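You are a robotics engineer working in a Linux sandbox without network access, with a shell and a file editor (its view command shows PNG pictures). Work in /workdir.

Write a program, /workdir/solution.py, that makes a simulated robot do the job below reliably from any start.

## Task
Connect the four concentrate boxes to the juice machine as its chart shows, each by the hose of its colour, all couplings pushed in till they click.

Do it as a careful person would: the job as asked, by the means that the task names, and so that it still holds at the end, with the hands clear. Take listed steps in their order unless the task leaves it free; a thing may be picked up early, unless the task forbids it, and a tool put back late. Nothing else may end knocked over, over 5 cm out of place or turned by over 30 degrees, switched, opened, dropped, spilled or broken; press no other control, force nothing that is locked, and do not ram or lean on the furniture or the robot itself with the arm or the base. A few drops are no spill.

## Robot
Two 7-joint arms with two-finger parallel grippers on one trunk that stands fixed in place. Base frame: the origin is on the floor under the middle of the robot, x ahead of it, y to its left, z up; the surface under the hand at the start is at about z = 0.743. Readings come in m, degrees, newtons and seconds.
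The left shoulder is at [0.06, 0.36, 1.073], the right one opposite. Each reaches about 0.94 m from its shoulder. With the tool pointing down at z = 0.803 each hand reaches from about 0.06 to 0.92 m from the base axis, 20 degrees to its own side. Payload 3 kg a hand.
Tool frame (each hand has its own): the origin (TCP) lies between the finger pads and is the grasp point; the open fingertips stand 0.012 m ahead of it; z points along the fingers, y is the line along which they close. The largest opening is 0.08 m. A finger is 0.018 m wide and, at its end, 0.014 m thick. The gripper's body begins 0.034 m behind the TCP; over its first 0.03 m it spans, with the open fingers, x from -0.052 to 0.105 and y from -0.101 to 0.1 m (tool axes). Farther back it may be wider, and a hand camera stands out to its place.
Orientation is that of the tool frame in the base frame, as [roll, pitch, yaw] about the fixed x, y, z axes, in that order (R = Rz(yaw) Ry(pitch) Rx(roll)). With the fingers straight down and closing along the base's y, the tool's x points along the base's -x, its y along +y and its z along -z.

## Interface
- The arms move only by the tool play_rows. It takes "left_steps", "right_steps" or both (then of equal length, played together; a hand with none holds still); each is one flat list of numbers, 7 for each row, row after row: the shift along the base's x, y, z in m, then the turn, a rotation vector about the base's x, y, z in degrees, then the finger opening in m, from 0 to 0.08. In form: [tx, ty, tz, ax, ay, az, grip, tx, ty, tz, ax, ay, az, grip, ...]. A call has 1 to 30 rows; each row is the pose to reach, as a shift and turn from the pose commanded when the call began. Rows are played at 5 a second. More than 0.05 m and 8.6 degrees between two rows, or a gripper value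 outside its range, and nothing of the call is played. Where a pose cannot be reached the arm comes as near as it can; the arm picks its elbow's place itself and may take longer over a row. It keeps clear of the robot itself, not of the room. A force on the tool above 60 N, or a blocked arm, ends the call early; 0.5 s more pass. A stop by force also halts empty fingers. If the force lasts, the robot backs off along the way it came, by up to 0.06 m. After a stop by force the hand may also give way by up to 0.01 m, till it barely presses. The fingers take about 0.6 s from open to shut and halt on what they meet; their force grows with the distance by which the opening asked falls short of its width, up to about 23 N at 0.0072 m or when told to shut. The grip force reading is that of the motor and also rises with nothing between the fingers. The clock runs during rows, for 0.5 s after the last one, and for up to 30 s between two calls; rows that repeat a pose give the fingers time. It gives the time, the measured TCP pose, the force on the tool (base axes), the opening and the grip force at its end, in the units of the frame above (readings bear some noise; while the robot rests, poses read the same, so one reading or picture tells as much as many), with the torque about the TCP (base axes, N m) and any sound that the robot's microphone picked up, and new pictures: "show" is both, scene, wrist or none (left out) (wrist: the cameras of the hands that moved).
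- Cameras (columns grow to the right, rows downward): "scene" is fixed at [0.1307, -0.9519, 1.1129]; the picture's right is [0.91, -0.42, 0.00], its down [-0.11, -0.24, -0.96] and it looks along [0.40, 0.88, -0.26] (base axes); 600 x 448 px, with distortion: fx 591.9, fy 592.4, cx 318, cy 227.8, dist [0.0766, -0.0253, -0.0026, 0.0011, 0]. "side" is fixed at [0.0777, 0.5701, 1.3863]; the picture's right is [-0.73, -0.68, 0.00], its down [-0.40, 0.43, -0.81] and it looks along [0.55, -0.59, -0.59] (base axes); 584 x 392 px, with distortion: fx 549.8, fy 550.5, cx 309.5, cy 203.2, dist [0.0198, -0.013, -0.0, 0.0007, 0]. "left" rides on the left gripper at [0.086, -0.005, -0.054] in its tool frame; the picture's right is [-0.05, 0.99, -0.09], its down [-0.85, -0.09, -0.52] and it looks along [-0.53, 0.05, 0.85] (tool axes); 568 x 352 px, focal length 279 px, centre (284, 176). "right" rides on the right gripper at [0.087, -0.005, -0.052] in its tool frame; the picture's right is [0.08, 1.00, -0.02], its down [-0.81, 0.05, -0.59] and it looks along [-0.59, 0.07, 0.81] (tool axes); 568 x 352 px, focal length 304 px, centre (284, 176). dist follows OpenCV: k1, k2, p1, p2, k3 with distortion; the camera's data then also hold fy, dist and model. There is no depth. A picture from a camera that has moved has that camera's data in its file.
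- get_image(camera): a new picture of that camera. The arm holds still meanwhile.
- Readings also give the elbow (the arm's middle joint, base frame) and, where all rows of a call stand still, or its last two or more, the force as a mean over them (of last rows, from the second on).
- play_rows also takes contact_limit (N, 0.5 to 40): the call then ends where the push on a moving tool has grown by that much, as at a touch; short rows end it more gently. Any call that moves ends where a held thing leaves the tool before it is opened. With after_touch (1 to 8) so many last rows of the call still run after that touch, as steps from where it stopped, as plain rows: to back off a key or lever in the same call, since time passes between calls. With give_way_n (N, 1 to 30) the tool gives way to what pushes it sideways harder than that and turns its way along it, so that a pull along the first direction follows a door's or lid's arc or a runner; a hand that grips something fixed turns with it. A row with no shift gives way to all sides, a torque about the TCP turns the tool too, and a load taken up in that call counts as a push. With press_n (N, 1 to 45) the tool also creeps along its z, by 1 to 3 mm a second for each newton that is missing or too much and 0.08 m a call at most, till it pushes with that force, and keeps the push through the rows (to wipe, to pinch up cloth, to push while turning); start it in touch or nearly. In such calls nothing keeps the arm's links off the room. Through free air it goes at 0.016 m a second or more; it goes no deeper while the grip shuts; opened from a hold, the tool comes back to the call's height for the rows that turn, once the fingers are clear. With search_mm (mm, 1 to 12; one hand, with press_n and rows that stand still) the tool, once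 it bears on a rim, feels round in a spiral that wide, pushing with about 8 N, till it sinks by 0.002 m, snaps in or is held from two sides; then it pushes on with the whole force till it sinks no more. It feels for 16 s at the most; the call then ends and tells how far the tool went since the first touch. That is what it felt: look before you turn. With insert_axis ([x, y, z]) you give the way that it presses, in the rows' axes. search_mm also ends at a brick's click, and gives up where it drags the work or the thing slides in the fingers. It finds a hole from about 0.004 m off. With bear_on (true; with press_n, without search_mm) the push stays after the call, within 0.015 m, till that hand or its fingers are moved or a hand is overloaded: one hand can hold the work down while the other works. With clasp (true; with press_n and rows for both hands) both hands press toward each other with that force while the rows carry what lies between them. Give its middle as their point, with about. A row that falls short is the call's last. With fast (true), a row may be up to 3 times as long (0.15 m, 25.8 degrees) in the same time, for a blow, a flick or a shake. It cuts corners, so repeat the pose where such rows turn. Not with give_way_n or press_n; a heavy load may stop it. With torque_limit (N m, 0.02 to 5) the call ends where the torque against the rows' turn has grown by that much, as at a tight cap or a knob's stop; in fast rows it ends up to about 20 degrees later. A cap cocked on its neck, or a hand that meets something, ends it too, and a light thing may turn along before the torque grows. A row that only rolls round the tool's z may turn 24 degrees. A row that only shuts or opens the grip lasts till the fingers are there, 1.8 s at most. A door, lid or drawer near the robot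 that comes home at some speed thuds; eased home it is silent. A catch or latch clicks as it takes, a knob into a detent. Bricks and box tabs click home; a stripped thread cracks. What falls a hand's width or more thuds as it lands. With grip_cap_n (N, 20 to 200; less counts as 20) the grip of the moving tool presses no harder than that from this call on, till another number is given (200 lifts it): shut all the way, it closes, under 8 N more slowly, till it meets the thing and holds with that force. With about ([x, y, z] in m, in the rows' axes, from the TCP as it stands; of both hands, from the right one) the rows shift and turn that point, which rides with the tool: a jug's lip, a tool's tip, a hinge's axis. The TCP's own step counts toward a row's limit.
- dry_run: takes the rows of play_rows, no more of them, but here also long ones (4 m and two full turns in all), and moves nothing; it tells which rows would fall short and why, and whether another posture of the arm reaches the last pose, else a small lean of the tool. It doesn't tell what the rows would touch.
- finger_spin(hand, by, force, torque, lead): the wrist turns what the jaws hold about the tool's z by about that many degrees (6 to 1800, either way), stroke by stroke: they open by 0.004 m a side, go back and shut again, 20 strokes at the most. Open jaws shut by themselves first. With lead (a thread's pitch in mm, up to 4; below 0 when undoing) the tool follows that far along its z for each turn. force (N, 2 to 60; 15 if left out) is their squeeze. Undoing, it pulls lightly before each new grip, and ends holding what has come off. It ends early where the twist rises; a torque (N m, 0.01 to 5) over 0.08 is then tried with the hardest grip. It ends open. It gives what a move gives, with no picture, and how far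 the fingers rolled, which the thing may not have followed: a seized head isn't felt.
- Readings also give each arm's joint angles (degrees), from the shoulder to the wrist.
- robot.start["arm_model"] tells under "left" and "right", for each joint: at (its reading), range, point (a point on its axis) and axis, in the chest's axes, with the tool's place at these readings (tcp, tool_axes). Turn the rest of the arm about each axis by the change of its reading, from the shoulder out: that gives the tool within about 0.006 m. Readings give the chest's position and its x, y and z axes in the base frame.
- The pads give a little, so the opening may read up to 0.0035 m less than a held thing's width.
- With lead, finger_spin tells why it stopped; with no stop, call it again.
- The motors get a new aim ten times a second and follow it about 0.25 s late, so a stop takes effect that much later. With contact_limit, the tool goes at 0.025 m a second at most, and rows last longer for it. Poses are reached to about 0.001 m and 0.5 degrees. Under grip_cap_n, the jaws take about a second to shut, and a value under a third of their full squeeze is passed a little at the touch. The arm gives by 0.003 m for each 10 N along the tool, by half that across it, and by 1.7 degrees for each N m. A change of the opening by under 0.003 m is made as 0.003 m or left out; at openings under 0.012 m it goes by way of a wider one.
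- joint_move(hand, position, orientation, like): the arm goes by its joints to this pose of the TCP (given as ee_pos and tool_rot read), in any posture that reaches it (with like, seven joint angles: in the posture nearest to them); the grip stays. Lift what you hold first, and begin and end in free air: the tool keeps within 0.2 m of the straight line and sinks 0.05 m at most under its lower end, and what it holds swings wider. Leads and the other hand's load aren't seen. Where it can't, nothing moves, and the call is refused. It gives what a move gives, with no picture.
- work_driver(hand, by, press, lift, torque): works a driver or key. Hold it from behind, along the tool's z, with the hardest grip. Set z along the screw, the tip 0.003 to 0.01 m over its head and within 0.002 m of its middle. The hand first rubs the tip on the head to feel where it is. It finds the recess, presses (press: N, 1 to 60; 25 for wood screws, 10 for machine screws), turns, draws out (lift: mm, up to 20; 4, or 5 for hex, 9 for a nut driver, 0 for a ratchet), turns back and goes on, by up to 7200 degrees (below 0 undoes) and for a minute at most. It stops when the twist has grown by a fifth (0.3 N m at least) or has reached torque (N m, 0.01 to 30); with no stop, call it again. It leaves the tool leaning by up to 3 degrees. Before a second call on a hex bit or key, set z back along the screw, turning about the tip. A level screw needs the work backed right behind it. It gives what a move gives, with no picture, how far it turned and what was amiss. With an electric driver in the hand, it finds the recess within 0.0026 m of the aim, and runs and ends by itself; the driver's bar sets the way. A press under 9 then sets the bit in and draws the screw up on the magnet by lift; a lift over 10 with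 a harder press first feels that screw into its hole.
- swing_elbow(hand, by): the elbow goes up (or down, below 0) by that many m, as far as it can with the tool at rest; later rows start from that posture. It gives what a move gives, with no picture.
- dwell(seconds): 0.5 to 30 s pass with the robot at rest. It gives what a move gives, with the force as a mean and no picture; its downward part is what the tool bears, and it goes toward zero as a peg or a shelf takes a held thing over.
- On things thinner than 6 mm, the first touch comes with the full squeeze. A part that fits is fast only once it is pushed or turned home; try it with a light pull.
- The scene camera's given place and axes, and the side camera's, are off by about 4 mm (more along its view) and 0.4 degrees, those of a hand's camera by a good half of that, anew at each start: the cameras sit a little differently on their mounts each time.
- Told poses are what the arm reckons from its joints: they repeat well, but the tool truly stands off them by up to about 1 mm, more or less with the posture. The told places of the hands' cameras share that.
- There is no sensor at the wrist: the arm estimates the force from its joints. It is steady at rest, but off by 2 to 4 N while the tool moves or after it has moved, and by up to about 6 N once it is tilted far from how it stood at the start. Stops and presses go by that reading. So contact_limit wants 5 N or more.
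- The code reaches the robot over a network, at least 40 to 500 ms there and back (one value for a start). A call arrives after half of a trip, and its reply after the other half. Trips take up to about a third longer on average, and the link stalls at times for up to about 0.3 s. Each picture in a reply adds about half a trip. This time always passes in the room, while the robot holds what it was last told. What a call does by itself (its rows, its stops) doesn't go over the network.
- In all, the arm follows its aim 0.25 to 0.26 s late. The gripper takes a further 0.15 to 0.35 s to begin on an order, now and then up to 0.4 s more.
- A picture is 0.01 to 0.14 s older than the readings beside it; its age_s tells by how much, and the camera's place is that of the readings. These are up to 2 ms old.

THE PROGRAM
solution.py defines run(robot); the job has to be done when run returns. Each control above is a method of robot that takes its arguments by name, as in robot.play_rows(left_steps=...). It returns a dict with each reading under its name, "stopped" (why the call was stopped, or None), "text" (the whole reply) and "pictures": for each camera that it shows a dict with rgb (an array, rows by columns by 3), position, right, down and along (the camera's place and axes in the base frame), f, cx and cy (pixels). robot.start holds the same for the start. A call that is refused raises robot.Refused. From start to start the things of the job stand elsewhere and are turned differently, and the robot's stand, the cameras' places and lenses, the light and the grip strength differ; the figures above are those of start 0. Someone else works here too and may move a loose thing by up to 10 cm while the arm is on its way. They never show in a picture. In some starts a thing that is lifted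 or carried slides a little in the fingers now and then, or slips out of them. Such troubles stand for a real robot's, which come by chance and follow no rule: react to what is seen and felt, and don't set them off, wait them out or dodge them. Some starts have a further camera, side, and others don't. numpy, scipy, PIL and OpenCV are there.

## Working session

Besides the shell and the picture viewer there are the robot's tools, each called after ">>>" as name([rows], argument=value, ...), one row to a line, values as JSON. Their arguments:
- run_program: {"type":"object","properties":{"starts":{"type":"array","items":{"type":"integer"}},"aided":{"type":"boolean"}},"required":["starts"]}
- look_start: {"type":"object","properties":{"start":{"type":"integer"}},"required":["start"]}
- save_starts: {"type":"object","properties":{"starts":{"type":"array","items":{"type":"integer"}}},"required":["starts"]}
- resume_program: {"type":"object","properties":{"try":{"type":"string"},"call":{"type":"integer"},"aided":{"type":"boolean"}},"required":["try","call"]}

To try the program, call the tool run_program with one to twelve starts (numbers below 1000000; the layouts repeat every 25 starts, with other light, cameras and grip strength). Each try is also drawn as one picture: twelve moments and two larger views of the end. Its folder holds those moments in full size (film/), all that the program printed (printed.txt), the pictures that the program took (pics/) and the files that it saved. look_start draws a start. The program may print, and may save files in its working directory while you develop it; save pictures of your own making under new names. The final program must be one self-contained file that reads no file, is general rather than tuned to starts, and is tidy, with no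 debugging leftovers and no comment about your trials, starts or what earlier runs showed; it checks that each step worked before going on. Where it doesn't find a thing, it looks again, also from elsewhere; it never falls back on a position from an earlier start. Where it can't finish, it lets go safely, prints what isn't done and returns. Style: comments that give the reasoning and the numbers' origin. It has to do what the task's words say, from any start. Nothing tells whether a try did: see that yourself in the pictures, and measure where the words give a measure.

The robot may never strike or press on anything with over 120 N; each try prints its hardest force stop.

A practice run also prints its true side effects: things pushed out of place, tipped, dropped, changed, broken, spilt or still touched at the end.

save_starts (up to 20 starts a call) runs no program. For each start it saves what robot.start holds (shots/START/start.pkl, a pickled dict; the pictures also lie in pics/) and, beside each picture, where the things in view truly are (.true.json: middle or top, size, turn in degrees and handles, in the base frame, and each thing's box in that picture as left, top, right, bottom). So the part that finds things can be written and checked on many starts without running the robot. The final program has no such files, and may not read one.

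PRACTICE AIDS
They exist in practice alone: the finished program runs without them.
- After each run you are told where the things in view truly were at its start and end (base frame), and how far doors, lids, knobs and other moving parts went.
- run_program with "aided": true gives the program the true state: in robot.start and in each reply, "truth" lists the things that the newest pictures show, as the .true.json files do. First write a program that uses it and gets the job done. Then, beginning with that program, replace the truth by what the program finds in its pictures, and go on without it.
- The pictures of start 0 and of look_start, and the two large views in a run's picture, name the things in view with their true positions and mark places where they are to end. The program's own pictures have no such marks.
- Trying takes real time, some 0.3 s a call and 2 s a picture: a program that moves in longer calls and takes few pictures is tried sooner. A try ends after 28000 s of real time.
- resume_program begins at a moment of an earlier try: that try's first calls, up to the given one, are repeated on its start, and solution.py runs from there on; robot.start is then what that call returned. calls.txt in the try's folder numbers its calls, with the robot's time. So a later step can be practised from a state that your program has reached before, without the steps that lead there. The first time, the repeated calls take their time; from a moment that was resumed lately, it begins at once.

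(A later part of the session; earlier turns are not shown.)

```bash
cd /workdir && ls && dev/sum.sh 069 | cut -c1-900
```

```text
dev
pics
runs
shots
solution.py
src
src_013
src_016
src_019
src_025
src_026
src_037
src_046
src_052
src_062
src_064
src_068
src_069
start0
view
== runs/069_start2034 real 09:29:57 real 09:54:54  untwist 3 reach 2
Pg Pp Po Pp Py Py | c72 gm L + | c94 pm R raised4 + | c116 ob Lfree | c133 om L raised5 - - - - - - - regrip NONE! | c172 om R raised6 + | c195 yb Rfree | c212 ym R raised4 + | c235 ob L + | c259 gb R + | c283 yb R elbow reach294! | c307 pb Rrake | c323 pb Rfree | c340 pb Rfree | c357 pb R elbow reach368! +
== runs/069_start2037 real 09:30:34 real 09:54:08  untwist 2 reach 0
Po Py Pg Pp | c50 pm Lrake | c66 yb Rfree | c83 gb Rfree | c100 pm R raised5 - - + | c125 ob Lfree | c144 om L raised5 - - + | c168 yb Rfree | c185 gb Lfree | c202 ym R raised5 - - + | c226 gm L raised5 - - + | c250 ob L - - + | c276 gb L - + | c301 yb R - - + | c327 pb Rrake | c343 pb R raised4 - - +
== runs/069_start2039 real 09:29:59 real 09:57:37  untwist 3 reach 0
Po Py Pg Pp Po | c70 pm Lrake | c86 pm Lfree | c103 pm R - - + | c127 ob Lfree | c144 om L - - + | c168 gb Lfree | c185 gm L TAKE! | c202 gm Rfree | c219 yb Lrake | c235 gm L + | c257 yb Rfree | c274 ym R raised5 - + | c297 ob L - - + | c323 gb R raised5 - - + | c350 yb R elbow - + | c377 pb Rrake | c393 pb R raised5 - - +
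== runs/069_start2040 real 09:29:57 real 10:14:02  untwist 5 reach 2
Po Py Pg Pp | c50 yb Rfree | c67 ob Lrake | c83 ob Lfree | c100 ym Rfree | c117 pm R raised5 + | c139 om R raised6 - - - - - regrip NONE! | c177 om R - - - + | c201 ym R raised4 - - - regrip NONE! | c237 gm R raised5 + | c258 ob L - - - - - - - regrip NONE! | c299 ob L + | c322 gb L + | c347 yb Rfree | c363 ym GONE! | c371 ym GONE! | c379 ym GONE! | c387 ym GONE! | c395 ym GONE! | c403 yb Rfree | c420 yb R + | c444 pb R elbow reach455! - - - - - regrip NONE! Pp | c493 pb R - - - - - - - - regrip NONE! | c534 pb R - - - - - - - regrip NONE! | c574 ym R raised5 elbow reach582! - - + | c598 pb R - - - - - - regrip +
== runs/069_start2042 real 09:30:32 real 09:59:24  untwist 3 reach 1
Pg Pp Py | c42 ob Lrake | c58 om Rrake | c74 om Rrake | c90 pm R + | c112 om R raised5 - - - + | c137 yb Rfree | c154 gb Lfree TAKE! | c171 gm R + | c193 ym Lfree TAKE! | c210 ym Rfree TAKE! | c227 ym Rfree | c244 yb Rfree | c261 ym Lfree | c278 yb Rfree | c294 ym Lfree | c311 ob L - - + | c336 gb L raised5 + | c361 ym Rfree TAKE! | c378 ym Rfree TAKE! | c395 ym Rfree TAKE! | c412 yb R elbow reach423! - - + | c439 pb R + | c462 ym R raised5 - - - - +
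== runs/069_start2044 real 09:29:24 real 10:11:35  untwist 3 reach 1
Po Py Pg Pp Po | c66 om Rrake | c82 om Rrake | c98 gm Rfree | c114 gm R elbow reach123! - - - + | c140 om Rfree | c157 pm Rfree | c174 ob Lfree | c191 om L - - - + | c216 pm R raised5 - - - + | c241 yb Rfree | c258 ym R TAKE! | c275 ym Rfree TAKE! | c292 ym Lfree | c311 ym R raised5 - - - + | c336 ob L - - - + | c363 gb Lfree | c380 gb L - - - - - - - - - regrip - - - - NONE! Pg | c443 gb L raised5 - - - - - - - regrip NONE! Pg Pg | c502 gb Lfree | c519 gb L - - - - - + | c548 yb R - - - - + | c576 pb R - - - +
== runs/069_start2045 real 09:29:25 real 09:52:46  untwist 6 reach 0
Pg Pp OVER24! Po Py OVER41! OVER42! Pp | c63 ob Lfree | c82 gm L - - + | c106 om L TAKE! | c123 om Lfree | c140 ym L raised5 - - - - + | c167 pm L raised5 - + | c191 om L - + | c214 ob L - + | c239 gb Lfree | c256 gb L - - + | c282 yb R raised5 - - - + | c309 pb R +
== runs/069_start2047 real 09:30:29 real 09:52:32  untwist 2 reach 1
Po Py Pp | c47 ob Lrake | c63 ob Lfree | c80 om R + | c103 yb Rfree | c120 pm Lfree | c137 pm R - + | c160 ym R - + | c184 gb Lfree | c201 gm L raised5 - + | c225 ob Rfree | c242 ob L - + | c266 gb R - + | c291 yb R elbow reach302! - + | c317 pb R - +
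== runs/069_start2050 real 09:30:30 real 10:08:30  untwist 4 reach 1
Po Py Pg Pp Pg | c66 gm Rrake | c82 gm Rrake | c99 pm R raised5 - - - + | c124 ob Lfree | c141 gm L raised6 - - - - - - - - - regrip NONE! half {green/machine} | c189 gm R - - - - - + | c213 ob Lfree | c230 om R raised5 - - - - NONE! | c261 ym R raised6 - - - - - - + | c289 om R raised7 NONE! | c314 om R raised6 NONE! | c338 gb L raised5 - - - - - - OVER357! - regrip - + | c382 om R raised4 - - - - + | c407 ob L elbow reach418! - - + | c434 yb R - - - - + | c462 pb R - - - - +
== runs/069_start2051 real 09:29:26 real 09:56:16  untwist 6 reach 0
Po Py Po Pp Pg | c64 ob Lfree | c82 pb Rrake | c99 pb Rrake | c115 om Lfree | c132 om L + | c154 pb Rfree | c171 pm R raised5 + | c194 yb Rfree | c211 gb Lfree | c228 gm R + | c251 ym R raised5 - - - - - - - - regrip NONE! | c291 ym Rfree | c309 ym R - + | c332 ob L + | c356 gb L + | c381 yb R + | c405 pb R +
== runs/069_start2058 real 09:29:59 real 10:05:31  untwist 3 reach 2
Po Py Po Py Pg Pp | c71 ob Lfree | c88 pm R raised5 - + | c111 om R - + | c134 yb Rfree | c152 gb Lfree | c169 gm L raised5 elbow reach178! - + | c193 ym R - + | c217 ob L elbow reach228! - + | c243 gb Rfree | c261 gm R raised5 - + | c284 gb Lfree | c302 gm R raised4 - - - + | c327 gb Lfree | c345 gm R raised4 - - - + | c370 gb Lfree | c388 gm R raised4 - - + | c412 gb Lfree | c430 gb Lfree slip445! | c449 yb R elbow - - - + | c478 pb R - - + | c504 none Pp | c518 none | c524 none | c530 none | c536 none | c542 none | c548 none
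== runs/069_start2061 real 09:29:26 real 09:52:35  untwist 5 reach 1
Po Py Pg | c44 ob Lfree | c62 om L - - - + | c87 pm R raised5 - - - + | c113 yb Rfree | c130 ym R raised5 - - - - + | c156 gb Lfree | c173 gm R - - - + | c199 ob L elbow reach210! - - + | c227 gb L - - - + | c254 yb R - - - + | c281 pb R - - - +
```

```bash
cd /workdir && cat src/g_job.py
```

```text
# ------------------------------------------------------------------------------------- the job

FIRMEST_PUSH = 42  # N, the most that a push fit takes


def feel_table(bench):
    """Take the table's height by a light touch: grips need it to a millimetre, the cameras give three."""
    arms = bench.arms
    spots = grid(steps(-0.24, -0.12, 0.02), steps(-0.45, 0.45, 0.03), fingertip_drop(0)).reshape(-1, 3)
    headings = np.zeros(len(spots))
    cost = (tightness(bench, "left", spots, headings, 0) + np.abs(spots[:, 1] - 0.2)
            + clutter(bench, None, spots, headings, 0.03, 0.03))
    for spot in spots[np.argsort(cost)[:9:3]]:
        arms.opening["left"] = 0
        pose = Pose(spot, 0)
        touched = (bench.descend("left", pose.shifted(0.012 * UP))
                   and not arms.move("left", pose.shifted(-0.012 * UP), step=0.0015, contact_limit=6))
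        error = arms.pose("left").at[2] - spot[2]
        bench.withdraw("left")
        log('table', touched, error, arms.frame.origin[2] + error)  #dev
        if touched and abs(error) < 0.006:  # any more, and it was a hose
            arms.frame = Frame(arms.frame.origin + error * UP, arms.frame.heading)
            NOTE['machine'] = (arms.frame.origin, arms.frame.heading)  #dev
            return


def touch_down(arms, hand, pose):
    """The last of the way down, with a lighter touch; gives the distance that is left."""
    for _ in range(2):  # the wrist's meeting a limit also feels like a touch
        if arms.move(hand, pose, step=0.003, contact_limit=7):
            break
    return np.linalg.norm(arms.pose(hand).at - pose.at)


def holds_hexagon(arms, hand):
    """By its flats or its edges; the pads give by about 1 mm."""
    return HEX_WIDTH - 0.003 < arms.gap(hand) < HEX_WIDTH / np.cos(np.pi / 6)


def holds_any(arms, hand):
    return 0.002 < arms.gap(hand) < 0.034  # up to a hexagon held askew


def take(bench, grip):
    """Grip as planned. False if the fingers didn't get there or hold the wrong thing."""
    arms, hand = bench.arms, grip.hand
    arms.opening[hand] = grip.opening
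    if not bench.descend(hand, grip.pose.shifted(0.025 * UP)):
        return False
    if touch_down(arms, hand, grip.pose) > (0.009 if grip.lift else 0.004):
        return False
    arms.grip(hand, 0)
    if grip.set_down:
        return not grip.opening or holds_any(arms, hand)
    # A hose that wedges under the closing fingers lifts them, and the hexagon would fold in that grip.
    return holds_hexagon(arms, hand) and arms.pose(hand).at[2] < grip.pose.at[2] + 0.004


def set_down(arms, hand, poses, lift):
    """Put what is held down at the first of some poses that it gets to, or else where it is."""
    for pose in poses:
        height = pose.at[2] + lift
        if holds_any(arms, hand) and arms.feel(hand, arms.pose(hand).upright(height), pose.upright(height)):
            break
    else:
        pose = arms.pose(hand).at_height(pose.at[2] + HOSE_WIDTH)
    if holds_any(arms, hand) and arms.feel(hand, pose.shifted(0.025 * UP)):
        touch_down(arms, hand, pose.shifted(0.002 * UP))


def rake(arms, grip):
    """Draw the fingertips along, then back off the hose; further, if a plugged one has come taut."""
    back = 0.02 if arms.move(grip.hand, grip.set_down, step=0.02, contact_limit=7) else 0.05
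    here = arms.pose(grip.hand)
    behind = here.shifted(np.clip(grip.pose.at - here.at, -back, back))
    arms.feel(grip.hand, behind, behind.shifted(0.03 * UP))


def carry(arms, hand, hole, aim):
    """Bring a held coupling before a hole, over the plugged ones; the hand turns only where its
    corners, 0.14 m out, miss the machine and the boxes. False if it is held up or lost on the way."""
    held = arms.pose(hand)
    lifted, before = held.upright(0.1), plug_pose(hole, -0.03).upright(0.1)
    out = lifted.in_front_of(-0.09)
    back = max(0, out.at[0] + 0.15) * ramp(abs(wrap(out.heading)), 15, 45)
    clear = out.shifted([-back, np.clip(before.at[1] - out.at[1], -back, back), 0])
    if not arms.feel(hand, held.shifted(0.025 * UP), lifted, out, clear, before, plug_pose(hole, -0.016, 0, 0.015)):
        return False
    arms.settle_wrist(hand)
    return holds_hexagon(arms, hand) and arms.feel(hand, plug_pose(hole, -0.015, *aim))


def swing(aside):
    """By how many degrees a box turns about its back when its coupling goes so far to the left."""
    return -np.degrees(aside / (BOX_DEPTH + HEX_LENGTH))


class Insertion:
    """One try at getting a coupling that has just been gripped into its hole."""

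    def __init__(self, bench, end, hand):
        self.arms, self.hand, self.hole = bench.arms, hand, bench.hole(end)
        self.inward, self.clicks = direction(self.hole.heading), self.arms.heard["snap"]
        box = bench.boxes[end.colour]
        self.may_slide = end.goal == "box"
        self.slack = max(hind_corner(box.origin, box.heading)[1], 0) * self.may_slide
        # By this much the hand holds the coupling higher than usual.
        self.raised = max(self.arms.pose(hand).at[2] - PLUG_HEIGHT, 0) * (end not in bench.half_in)
        self.aim = np.add(next(bench.aims[end]), (0, self.raised))
        self.entry = None  # the offset at which the hole was found

    def has_clicked(self):
        return self.arms.heard["snap"] > self.clicks

    def is_pending(self):
        """Whether the coupling is still in the fingers, and not yet home."""
        return not self.has_clicked() and HOSE_WIDTH < self.arms.gap(self.hand) < OPENING

    def offset(self, pose=None):
        """How deep in the hole, how far to its left and how far over it the hand puts the nipple."""
        at = (pose or self.arms.pose(self.hand)).at
        return self.hole.local(at) - self.hole.local(plug_pose(self.hole, 0).at)

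    def depth(self):
        return self.offset()[0]

    def loaded(self, force):
        """The pose to ask for so that the hand pushes inward with a force, and hardly at all aside."""
        felt = self.arms.force(self.hand)
        along = felt @ self.inward
        return self.arms.pose(self.hand).shifted(
            GIVE * (force + along) * self.inward + SIDE_GIVE * (felt - along * self.inward))

    def advance(self, by, **options):
        return self.arms.move(self.hand, self.arms.pose(self.hand).shifted(by * self.inward), step=0.003, **options)

    def press(self, force, sway):
        """Press on for a moment, swaying the coupling about its nipple by some degrees so that it
        doesn't bind. The force is set by the arm's give, so the hand can't run on when the coupling
        yields; it ends at 12 N, which the last 3 mm of the way take off. False after a force stop."""
        path, line = [], self.entry[1]
        for phase in np.linspace(0, 2 * np.pi, 14 if sway else 8)[1:]:
            push = 12 + (force - 12) * min(1, 1.5 * np.sin(phase / 2))
            x, y, z = self.offset(self.loaded(push))
            # Giving way any further would tilt the coupling or let its box swing about a rear corner.
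            pose = plug_pose(self.hole, x, np.clip(y, line - 0.002, line + 0.002),
                             np.clip(z, self.raised / 2 - 0.003, self.raised + 0.001))
            pose.heading += swing(y) + sway * np.sin(2 * phase)
            pose.tilt += push / 40 + sway * np.sin(phase)  # the wrist gives by a degree or two
            path.append(pose)
        nipple = 0.033 * self.inward - (PLUG_GRIP[2] + self.raised) * UP
        through = self.arms.move(self.hand, *path, about=list(nipple @ self.arms.frame.axes))
        log('  depth', self.offset(), self.has_clicked(), 'slack %.4f' % self.raised)  #dev
        return through

    def press_on(self, forces, deepest):
        """Press with rising forces, and with the last of them again for as long as that gains 0.4 mm.
        A force stop means that the gripper has met the box, a rising hand that the box has begun to tilt."""
        for force in forces + forces[-1:] * 2:
            before = self.depth()
            if not (self.is_pending() and before < self.slack + deepest and self.press(force, 2.5)):
                return
            if self.offset()[2] > self.raised + 0.003 or force == forces[-1] and self.depth() < before + 0.0004:
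                return

    def find_hole(self):
        """Feel for the hole. True if the nipple seems to be in it."""
        arms, hand, slack = self.arms, self.hand, self.slack
        for _ in range(2):  # a touch well short of the face is the drag of the hose
            arms.move(hand, plug_pose(self.hole, slack + 0.02, *self.aim), step=0.003, contact_limit=7)
            if self.depth() > -0.008:
                break
        touch, self.entry, sank = self.depth(), self.offset(), False
        # Sinking by 4 mm settles it at the machine; a box may only have slid against the rail.
        surely_in = slack + 0.011 if self.may_slide else min(max(touch, 0) + 0.004, 0.011)
        for force, sway in ((25, 0), (29, 2.5)):
            if self.is_pending() and self.depth() < surely_in:
                arms.move(hand, hold=11, press_n=18, search_mm=6, insert_axis=list(self.inward @ arms.frame.axes))
                log('  depth', self.offset(), self.has_clicked(), 'slack %.4f' % slack)  #dev
                self.entry, sank = self.offset(), sank or "sank" in str(arms.last["stopped"])
            if self.is_pending() and self.depth() < slack + 2 * NIPPLE_LENGTH:
                self.press(force, sway)
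        # The face may be 7 mm from where it was seen, so any less depth proves nothing. A search that
        # went further into the machine than the nipple is long has folded the coupling in the fingers.
        folded = not self.may_slide and self.entry[0] > NIPPLE_LENGTH + 0.007
        return not folded and (sank or self.depth() > min(touch + 0.005, 0.009))

    def loosen(self):
        self.arms.move(self.hand, self.loaded(0))
        self.arms.grip(self.hand, HEX_WIDTH + 0.008)

    def push_from_behind(self):
        """Take the ferrule and push on the hexagon's shoulder, where the fingers can't slip and the
        gripper is well off the box. Then take the hexagon again."""
        arms, hand = self.arms, self.hand
        arms.picture(hand); log('NOTE regrip')  #dev
        self.loosen()
        self.raised = 0.0
        arms.feel(hand, plug_pose(self.hole, self.entry[0] - 0.026, self.offset()[1]))
        arms.grip(hand, HEX_WIDTH - 0.006)
        at_shoulder = not self.advance(0.025, contact_limit=7)
        arms.grip(hand, 0)
        arms.picture(hand)  #dev
        if not (at_shoulder and HOSE_WIDTH < arms.gap(hand) < HEX_WIDTH - 0.006):  # a push would kink the hose
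            return
        self.press_on([33, 38, FIRMEST_PUSH, FIRMEST_PUSH + 5], NIPPLE_LENGTH)
        if holds_any(arms, hand):
            self.loosen()
            self.advance(0.013, contact_limit=7)
            arms.grip(hand, 0)

    def push_in(self):
        """True once the coupling has clicked; otherwise it is drawn out again."""
        if self.find_hole():
            self.press_on([33, 36, 39], 1.5 * NIPPLE_LENGTH)
            if self.is_pending():
                self.push_from_behind()
        if not self.has_clicked():
            self.arms.picture(self.hand)  #dev
            self.arms.move(self.hand, self.loaded(0))
            self.advance(-0.015 - self.depth())
        return self.has_clicked()

    def stays_in(self):
        """Try the coupling with a light pull."""
        pops = self.arms.heard["pop"]
        self.arms.move(self.hand, self.loaded(-5))
        return self.arms.heard["pop"] == pops


def put_aside(bench, end, grip):
    """Put down an end that didn't go in, along the table and a little outward: that draws its hose
    straight, where the way back could shove it over the edge."""
    y, side = bench.arms.pose(grip.hand).at[1], bench.side(end)
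    span = abs(y - bench.hole(end.other).origin[1]) * (end.other in bench.plugged)
    at = np.array([-0.17, y + side * np.clip(0.4 - span, 0, 0.08), PLUG_HEIGHT])
    poses = [Pose(at, 85 * side, PLUG_TILT), Pose(at, 60 * side, PLUG_TILT), grip.pose.at_height(PLUG_HEIGHT)]
    set_down(bench.arms, grip.hand, poses, 0.085)


def plug(bench, end, grip):
    """Plug a held end in and let go, or else put it down: a search in vain leaves it askew in the fingers."""
    arms, hand, hole = bench.arms, grip.hand, bench.hole(end)
    insertion = Insertion(bench, end, hand)
    if insertion.raised > .002: log('NOTE raised%d' % (1000 * insertion.raised))  #dev
    bench.clicked.discard(end)
    if not ((end in bench.half_in or carry(arms, hand, hole, insertion.aim)) and insertion.push_in()):
        log('plug', end, 'NONE')  #dev
        put_aside(bench, end, grip)
        return False
    log('plug', end, 'CLICK')  #dev
    x, y, _ = insertion.offset()
    if end.goal == "box":
        bench.place_box(end.colour, Frame(hole.world([min(x - NIPPLE_LENGTH, insertion.slack), y, 0]), hole.heading))
    else:
        bench.port_error += 0.7 * y  # the nipple's play makes a single reading a little unsure
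    if insertion.stays_in():
        bench.clicked.add(end)
    else: log('NOTE popped')  #dev
    arms.grip(hand, OPENING)
    # Where the fingers have slid forward, the gripper touches the face: it backs off before it rises.
    arms.feel(hand, arms.pose(hand).shifted(0.03 * UP - 0.04 * direction(hole.heading)))
    return end in bench.clicked


def best_grip(bench, end):
    return (not bench.is_waiting(end) and plug_grip(bench, end)) or freeing_grip(bench, end)


def leading_end(bench, colour):
    """The end to begin a loose hose with. Plugging the machine's end would shove the hose, unless the
    other end first draws it out toward the box; that also fetches it up from over the table's edge."""
    end = End(colour, "box")
    hose = bench.hose(end)
    slack = np.linalg.norm(hose[0] - bench.hole(end.other).origin) < DRAWN_OUT - 0.06
    hanging = end in bench.loose and end.other not in bench.loose and overhang(hose[-1])
    return end if bench.is_waiting(end) and (slack or hanging) else end.other


def next_move(bench):
    """The end to work on next and the grip for it. All hoses go to the machine first: then they can't
    fall, and it is bolted down, whereas a plugged box suffers every tug on its hose. The hindmost comes
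    first, to which the others would bar the way; once a hand has room behind all, one near the edge does.
    The boxes follow side by side, first the outer one, whose hose then runs straight and out of the way."""
    def rank(end):
        setbacks = bench.toil[end] // 9
        if end.goal == "box" and end.other in bench.plugged:
            setbacks += 1 + (not is_ready(bench, end.colour))
            return setbacks, end not in bench.half_in, -bench.side(end), -abs(bench.hole(end).origin[1])
        setbacks += end not in bench.half_in and end != leading_end(bench, end.colour)
        places = np.array([bench.hose(either)[0] for either in {end, end.other} - bench.plugged])
        behind = places[:, 0].max()
        return setbacks, end not in bench.half_in, -max(behind, -0.11), -overhang(places, 0.035).max(), -behind

    def is_open(end):
        return (end not in bench.plugged and bench.toil[end] < 36 and bench.has_room(end, 0.004)
                and {end, end.other} & {*bench.loose, *bench.hidden, *bench.half_in, *bench.plugged})

    for end in sorted(filter(is_open, ENDS), key=rank):
        grip = best_grip(bench, end)
        if grip:
            return end, grip
    return None, None


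def work_on(bench, end, grip, boxes_fresh):
    """Take one end a step further, planned anew after a closer look. False if that went wrong."""
    if not bench.look_closer(grip.hand, end, grip.pose):
        bench.tried[end].append(grip)
        return False
    grip = best_grip(bench, end) or grip
    if end.goal == "box" and end in bench.loose and not grip.set_down:
        if not (bench.look_at_socket(grip.hand, end) or boxes_fresh):
            return False
    log('GRIP', grip)  #dev
    worked = take(bench, grip)
    if not worked:
        log('take failed')  #dev
        bench.tried[end] += [grip] * 3
    elif grip.set_down:
        bench.tried[end].append(grip)
        if grip.lift:
            set_down(bench.arms, grip.hand, [grip.set_down, grip.pose], grip.lift)
        else:
            rake(bench.arms, grip)
    else:
        worked = plug(bench, end, grip)
    bench.arms.grip(grip.hand, grip.opening)
    bench.shake_off(grip.hand)
    bench.withdraw(grip.hand)
    return worked


def connect_all(bench):
    pushes, shifts = [], itertools.cycle(VIEW_SHIFTS)
    shift, boxes_in_doubt, idle = next(shifts), True, 0
    for turn in range(60):
        if boxes_in_doubt:
            back_boxes(bench, pushes)
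        bench.locate_couplings(shift)
        done = len(bench.plugged) == len(ENDS)
        # A hose may have dragged its box off; the coupling is then missed where it was.
        if (done or bench.plugged != bench.clicked) and not boxes_in_doubt:
            boxes_in_doubt = True
            continue
        if done:
            return
        if turn == 0:
            feel_table(bench)
        end, grip = next_move(bench)
        log('NEXT', end, grip)  #dev
        if end:
            worked = work_on(bench, end, grip, boxes_fresh=boxes_in_doubt)
            bench.toil[end] += 1 if worked else 3
            boxes_in_doubt, idle = not worked, 0
        elif idle < 2 * len(VIEW_SHIFTS):
            shift, boxes_in_doubt, idle = next(shifts), True, idle + 1
        else:
            raise Unfinished("no further coupling can be found and reached")
    raise Unfinished("too many tries came to nothing")


def run(robot):
    bench = Bench(Arms(robot))
    try:
        bench.locate_machine()
        connect_all(bench)
    except (Unfinished, robot.Refused) as reason:
        print(f"Stopped: {reason}.")
        for hand in HANDS:
            bench.arms.grip(hand, max(bench.arms.opening[hand], OPENING))
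    for end in ENDS:
        if end not in bench.plugged:
            print(f"Not done: the {end.colour} hose isn't connected to the {end.goal}.")
```

```bash
cd /workdir && cat src/e_bench.py
```

```text
# ---------------------------------------------------------------------- looking at the table

# When a look fails, the next one is taken from this much elsewhere.
VIEW_SHIFTS = np.array([[0, 0, 0], [-0.04, 0.08, 0.06], [0.03, -0.08, 0.04]])
# The same, to the left and upward, for tries at a hole; the search finds it from 4 mm off.
AIMS = ((0, 0.0005), (0, -0.003), (0.004, 0), (-0.004, 0), (0, -0.007), (0, 0.004))


class Unfinished(Exception):
    """The job can't be taken any further."""


@dataclass(frozen=True)
class End:
    """One end of a hose, named for where it belongs: at the "machine" or at its "box"."""
    colour: str
    goal: str

    @property
    def other(self):
        return End(self.colour, "box" if self.goal == "machine" else "machine")


ENDS = [End(colour, goal) for colour in COLOURS for goal in ("machine", "box")]


class Bench:
    """What is known of the things on the table, and the looks that tell it."""

    def __init__(self, arms):
        self.arms = arms
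        self.casts, self.offsets = dict.fromkeys(HANDS, 1.0), dict.fromkeys(HANDS, 0.0)
        self.ports, self.boxes = {}, {}  # by colour
        self.nudges = dict.fromkeys(COLOURS, 0)  # how often a box was pushed the last bit to the rail
        self.loose = {}  # the frames of the couplings that lie about, by end
        self.hidden = {}  # the same for one that is only reckoned from its hose
        self.half_in = set()  # the ends that stand in their holes without having clicked
        self.clicked = set()  # the ends that were heard to go home
        self.plugged = set()  # those of them that are still seen there
        self.views = []  # of the hoses as they now lie
        self.port_error = 0.0  # how far to the left of where they were seen the ports were felt
        self.aims = {end: itertools.cycle(AIMS) for end in ENDS}
        self.tried = {end: [] for end in ENDS}  # the grips that led to no hole
        self.toil = dict.fromkeys(ENDS, 0)  # one for each move of an end, three for each that failed

    def hole(self, end):
        """The frame of the port or socket for an end; x leads into it."""
        if end.goal == "machine":
            return Frame(np.array([0, PORT_Y[self.ports[end.colour]] + self.port_error, HOLE_HEIGHT]))
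        box = self.boxes[end.colour]
        return Frame(box.world([-BOX_DEPTH / 2, 0, HOLE_HEIGHT]), box.heading)

    def place_box(self, colour, socket):
        self.boxes[colour] = Frame(socket.world([BOX_DEPTH / 2, 0, 0]) * [1, 1, 0], socket.heading)
        NOTE['boxes'] = {c: (b.origin, b.heading) for c, b in self.boxes.items()}  #dev

    def side(self, end):
        """1 for the end that belongs on its hose's left, -1 for the other."""
        return np.sign(self.hole(end).origin[1] - self.hole(end.other).origin[1])

    def is_waiting(self, end):
        """Whether a box's end still leaves it to the other one to be plugged first."""
        return end.goal == "box" and not {end, end.other} & (self.plugged | self.half_in) and self.toil[end] < 3

    def daring(self):
        """The arm's true limits lie about 12 mm or degrees beyond those that are reckoned with. An end
        that keeps giving trouble may use this much of that."""
        return 0.012 * ramp(max(self.toil[end] * (end not in self.plugged) for end in ENDS), 0, 3)

    def tall_things(self):
        return [CABINET, PORT_BLOCK] + [box_outline(box.origin, box.heading) for box in self.boxes.values()]

    def obstacles(self):
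        """The outlines of all that a hand on the table has to keep off."""
        stubs = [rectangle(hole.origin, hole.heading, -0.042, 0, 0.011) for hole in map(self.hole, self.plugged)]
        return self.tall_things() + stubs

    def has_room(self, end, depth):
        """Whether a hand can bring an end so deep into its hole."""
        pose = plug_pose(self.hole(end), depth)
        return hand_room(pose.at, pose.heading, pose.tilt, self.tall_things()) > 0

    def view(self, hand):
        return View(self.arms.picture(hand), self.arms.frame, self.casts[hand], self.offsets[hand])

    def overview(self, tilt, shift):
        """A view of each half of the table from above its front edge."""
        self.arms.opening = dict.fromkeys(HANDS, 0.08)
        poses = {hand: camera_pose(shift + [-0.36, 0.27 * side, 0.5], 0, tilt) for hand, side in HANDS.items()}
        for _ in range(2):  # an arm that was stuck has been freed by the first try
            if self.arms.play({hand: [pose] for hand, pose in poses.items()}) or self.arms.last["stopped"]:
                break
        for hand, pose in poses.items():
            self.arms.untwist(hand, pose)
        return [self.view(hand) for hand in HANDS]

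    def locate_machine(self):
        """Find the machine, take up its frame and read its chart."""
        for shift in VIEW_SHIFTS:
            self.arms.frame = base = Frame(np.zeros(3))
            self.arms.play({hand: [Pose(shift + [0.45, 0.24 * side, 1.15], -22 * side, 38)]
                            for hand, side in HANDS.items()})
            pictures = {hand: self.arms.picture(hand) for hand in HANDS}
            self.offsets = {hand: camera_offset(View(pictures[hand], base), self.arms.pose(hand)) for hand in HANDS}
            machine = find_machine([View(pictures[hand], base, offset=self.offsets[hand]) for hand in HANDS])
            log('machine', machine); NOTE['machine'] = machine and (machine.origin, machine.heading)  #dev
            if machine is None:
                continue
            self.arms.frame, self.casts = machine, dict.fromkeys(HANDS, 1.0)
            self.casts = dict(zip(HANDS, map(colour_cast, self.overview(-7, shift))))
            self.ports = read_chart([View(pictures[hand], machine, self.casts[hand], self.offsets[hand])
                                     for hand in HANDS])
            log('ports', self.ports); NOTE['casts'] = self.casts; NOTE['offsets'] = self.offsets  #dev
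            if self.ports:
                return
        raise Unfinished("the machine's chart can't be read")

    def locate_boxes(self):
        for shift in VIEW_SHIFTS:
            boxes = find_boxes(self.overview(17, shift))
            if boxes:
                self.boxes = boxes
                NOTE['boxes'] = {c: (b.origin, b.heading) for c, b in boxes.items()}  #dev
                return
        raise Unfinished("the four boxes can't be made out")

    def add_view(self, view):
        """Keep a view of the hoses, without the colours of the chart and the boxes."""
        view.blank(grid([0.042, 0.4], [-0.16, 0.16], [0.05, 0.44]))
        for box in self.boxes.values():
            view.blank(box.world(grid([-0.084, 0.084], [-0.056, 0.056], [0.015, 0.195])))
        self.views.append(view)

    def check_plugged(self, views):
        """A click is trusted while anything of the coupling shows, since hoses may hide most of it.
        After a pop, the one that shows least has come off."""
        fills = {end: filling(views, end.colour, self.hole(end)) for end in ENDS}
        emptiest = sorted(self.clicked, key=fills.get)[:self.arms.heard["pop"]]
        self.arms.heard["pop"] = 0
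        self.clicked -= {end for end in emptiest if fills[end] < 0.22}
        self.plugged = {end for end in self.clicked if fills[end] > 0.05}
        self.half_in = {end for end in ENDS if fills[end] > 0.3} - self.clicked
        log('  filled', ' '.join('%.2f' % fills[e] + '*' * (e in self.clicked) for e in ENDS))  #dev
        if self.plugged != self.clicked: log('NOTE unseen', self.clicked - self.plugged)  #dev
        if self.half_in: log('NOTE half', self.half_in)  #dev

    def locate_couplings(self, shift):
        views = self.overview(-7, shift)
        self.check_plugged(views)
        self.views, self.loose, self.hidden = [], {}, {}
        for view in views:
            self.add_view(view)
        for colour in {end.colour for end in ENDS if end not in self.plugged}:
            self.locate_ends(colour)
        self.half_in -= self.loose.keys()
        self.mark_couplings()

    def locate_ends(self, colour):
        """Find the loose ends of one hose; the one further left is to go to the hole further left."""
        ends = sorted((end for end in ENDS if end.colour == colour and end not in self.plugged), key=self.side)
        fits = [(score, coupling) for view, side in zip(self.views, HANDS.values())
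                for score, coupling in fit_couplings(view, colour, np.array([-0.13, 0.28 * side, HEX_WIDTH / 2]),
                                                     steps(0, 345, 15), 0.24, 0.32, 0.002, least=0.25)
                if not self.is_plugged(view, coupling)]
        found = [coupling for score, coupling in distinct(fits, 0.04)[:len(ends)] if score > SURE_COUPLING]
        log('couplings', colour, ['%.2f %.3f %.3f %d' % (s, *c.origin[:2], wrap(c.heading)) for s, c in distinct(fits, 0.04)[:3]])  #dev
        record = self.loose
        if fits and not found and len(ends) == 2:  # poor fits are pieces of the hose, which lead to an end
            traces = [trace_hose(self.views, colour, piece) for _, piece in distinct(fits, 0.04)[:8]]
            *_, before, last = max(traces, key=len)
            found, record = [Frame(last + 3 * (last - before), heading_of(last - before))], self.hidden
        for coupling in found:
            rest = [other.origin for other in found if other is not coupling]
            far = rest[0] if rest else trace_hose(self.views, colour, coupling)[-1]
            record[ends[-1] if coupling.origin[1] > far[1] else ends[0]] = coupling

    def mark_couplings(self):
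        """Glare turns parts of an orange coupling yellow; they mustn't pass for another hose."""
        for view, (end, coupling) in itertools.product(self.views, self.loose.items()):
            view.blank(coupling.world(grid([-0.016, 0.016], [-0.011, 0.011], [0, 0.004])), keep=end.colour)

    def is_plugged(self, view, coupling):
        """Whether what seems to lie on the table is a plugged coupling higher up on the same ray."""
        ray = view.position - coupling.origin
        raised = coupling.origin + ray * (HOLE_HEIGHT - coupling.origin[2]) / ray[2]
        return any(np.linalg.norm(self.hole(end).world([-HEX_LENGTH / 2, 0, 0]) - raised) < 0.022
                   for end in self.plugged | self.half_in)

    def hose(self, end):
        """Points 1 cm apart from an end along its hose. An end that is hidden or hangs over the edge
        is reckoned from the other one, as if the unseen rest of the hose ran straight on."""
        known = self.loose | self.hidden
        if end in known:
            return trace_hose(self.views, end.colour, known[end])
        hole = self.hole(end.other)
        other = known.get(end.other, Frame(hole.world([-HEX_LENGTH / 2, 0, 0]), hole.heading))
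        seen = trace_hose(self.views, end.colour, other)
        rest = np.arange(1, 100 * HOSE_LENGTH + 5 - len(seen))
        return np.vstack([seen, seen[-1] + np.outer(rest, seen[-1] - seen[-2]) * [1, 1, 0]])[::-1]

    def look_at_socket(self, hand, end):
        """Correct a box's place by its socket, seen from straight ahead. False if it isn't there."""
        hole = self.hole(end)
        self.arms.opening[hand] = 0.08
        self.approach(hand, Pose(hole.world([-0.17, 0, 0]), hole.heading))
        NOTE['hole'] = (hole.origin, hole.heading, end.colour)  #dev
        socket = find_socket(self.view(hand), hole)
        NOTE.pop('hole')  #dev
        if socket:
            self.place_box(end.colour, socket)
        return socket is not None

    def look_closer(self, hand, end, pose):
        """Look down on where an end is to be gripped. False if its coupling is no longer there."""
        self.arms.opening[hand] = 0.08
        self.approach(hand, pose)
        self.add_view(self.view(hand))
        view, coupling = self.views[-1], self.loose.get(end)
        if coupling is None or view.distance(coupling.world(grid([-0.03, 0.03], [-0.01, 0.01], 0))).max() > 1:
            return True
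        fits = list(fit_couplings(view, end.colour, coupling.origin, coupling.heading + steps(-24, 24, 3),
                                  0.02, 0.02, 0.001, least=0.35))  # a hose may cover half of it
        log('closer', end, ['%.2f %.3f %.3f %d' % (s, *c.origin[:2], wrap(c.heading)) for s, c in fits])  #dev
        self.loose[end] = best_of(fit for fit in fits if fit[0] > SURE_COUPLING) or coupling
        self.mark_couplings()
        return bool(fits)

    def approach(self, hand, pose):
        """Bring a hand over a pose, from the front so as to miss the machine; the other one makes room."""
        other, = HANDS.keys() - {hand}
        aside = Pose(self.arms.frame.local([0.4, 0.55 * HANDS[other], 1.2]), 0)
        return self.arms.play({hand: way_out(pose)[:0:-1], other: [aside]})

    def descend(self, hand, pose):
        return self.approach(hand, pose) and self.arms.feel(hand, way_out(pose)[0], pose)

    def shake_off(self, hand):
        """A hose can hang in the crook of a finger, above its pad. It drops when the open hand turns
        to and fro, which is done low and far enough forward to miss everything."""
        arms, here = self.arms, self.arms.pose(hand)
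        risen = here.upright(max(here.at[2], 0.09))
        easy = arms.easy_heading(hand, risen.at)
        headings = np.clip(here.heading + np.array([40, -40, 0]), easy - 150, easy + 150)
        spots = risen.in_front_of(-0.1).at_height(0.13).at - np.outer(steps(0, 0.1, 0.005), direction(0))
        room = hand_room(spots[:, None], np.linspace(*headings[:2], 9)[None], 0, self.tall_things()).min(1)
        spot = spots[np.argmax(room > 0.025)]
        if arms.feel(hand, risen, Pose(spot, here.heading)):
            arms.opening[hand] = 0.08
            arms.feel(hand, *(Pose(spot, heading) for heading in headings))

    def slacken(self, hand):
        """A taut hose clings to the edge of a pad. It falls off low down and near the holes."""
        here = self.arms.pose(hand)
        room = hand_room(here.at, here.heading, here.tilt, self.tall_things())
        nearer = here.shifted(max(room - 0.02, 0) * direction(0))
        self.arms.feel(hand, nearer.in_front_of(-0.075).at_height(0.075))

    def withdraw(self, hand):
        """Take an empty hand up by feel: a plugged hose that has caught on it drags its box from 8 N on."""
        arms = self.arms
        for limit in (7, 9, 11, 11, 11):
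            if arms.move(hand, *way_out(arms.pose(hand)), step=0.02, contact_limit=limit):
                return
            if not arms.last["stopped"]:
                break
            log('NOTE hooked')  #dev
            if arms.pose(hand).at[0] < -0.05:  # further back, it would come down on a box
                self.slacken(hand)
                self.shake_off(hand)
        # The wrist can't right itself here; in free air the next overview will see to that.
        high = arms.pose(hand).at_height(0.4)
        arms.feel(hand, high, high.in_front_of(-0.25))
        if arms.last["stopped"] and arms.pose(hand).at[2] < TRAVEL_HEIGHT:
            raise Unfinished(f"the {hand} hand is caught")


def way_out(pose):
    """Upright, then straight up, then forward to pass the machine, and higher than a hose reaches.
    Over the boxes the hand keeps its lean, without which it may not reach that far."""
    over = pose.upright(TRAVEL_HEIGHT)
    front = over.in_front_of(-0.12).shifted(0.06 * UP)
    if pose.at[2] > OVER_BOXES:
        return [pose, pose.at_height(TRAVEL_HEIGHT), front]
    return [pose.upright(pose.at[2] + 0.07), over, front]


# --------------------------------------------------------------------------- backing the boxes

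def is_ready(bench, colour):
    """Whether a box may stay as it is: backed within the cameras' error, in reach of its hose, and
    square enough to leave the hand room at all holes near it. Once it is plugged, it only has to
    keep out of the way and near its place."""
    box, (low, high) = bench.boxes[colour], slot_limits(bench.ports[colour])
    roomy = all(bench.has_room(end, NIPPLE_LENGTH) for end in set(ENDS) - bench.clicked
                if abs(bench.hole(end).origin[1] - box.origin[1]) < 0.19)
    turn, play = (12, 0.01) if roomy else (4.5, 0.007)
    play += 0.006 * min(bench.nudges[colour], 2)  # after that, it is nearer the rail than it looks
    if End(colour, "box") in bench.clicked:
        return is_backed(box.origin, box.heading, *((24, 0.035) if roomy else (turn, play)))
    return (is_backed(box.origin, box.heading, turn, play)
            and all(low - 0.008 < y < high + 0.008 for _, y, _ in box.world(grid([-0.08, 0.08], 0, 0))))


def do_push(bench, push):
    arms, hand, rest, stalls = bench.arms, push.hand, push.path, 0
    arms.opening[hand] = push.opening
    if bench.descend(hand, rest[0]):
        # A box sticks and slips. At 8 mm a second its jerks stay small, and 40 N is more than it
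        # needs. After a stop the push goes on from there, for as long as it gets further.
        while len(rest) > 1 and stalls < 2:
            if arms.move(hand, *rest[1:7], step=0.002, contact_limit=max(40 - np.linalg.norm(arms.force(hand)), 10)):
                rest, stalls = rest[6:], 0
                continue
            here = arms.pose(hand).at
            made = np.argmin([np.linalg.norm(pose.at - here) for pose in rest])
            rest = [pose.shifted((here - rest[made].at) * [0.5, 0.5, 0]) for pose in rest[made:]]
            stalls = 0 if made else stalls + 1
        bench.nudges[push.colour] += all(is_backed(box.origin, box.heading, 4.5, 0.02)
                                         for box in (bench.boxes[push.colour], push.result))
        first, touch, here = push.path[0], push.path[RUN_UP], arms.pose(hand)
        arms.move(hand, here.shifted(1.3 * turned(first.at - touch.at, here.heading - first.heading)), step=0.005)
    bench.withdraw(hand)


def back_boxes(bench, tried):
    """Find the boxes and push those that need it against the rail, with a new look after a push on each side."""
    while True:
        bench.locate_boxes()
        plans = []
        for side in HANDS.values():
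            movable = [colour for colour, box in bench.boxes.items()
                       if box.origin[1] * side > 0 and not is_ready(bench, colour)
                       and sum(push.colour == colour for push in tried) < 9]
            if movable:
                plans.append(plan_pushes(bench.arms, bench.boxes, movable, bench.ports, tried))
                log('plan', ' ; '.join('%s z%d%s n%d > %.3f %.3f %.0f' % (p.colour, 100 * p.path[0].at[2], '*' * (p.opening > .02), len(p.path), *p.result.origin[:2], p.result.heading) for p in plans[-1]))  #dev
        if not any(plans):
            return
        for plan in filter(None, plans):
            do_push(bench, plan[0])
            tried.append(plan[0])
```

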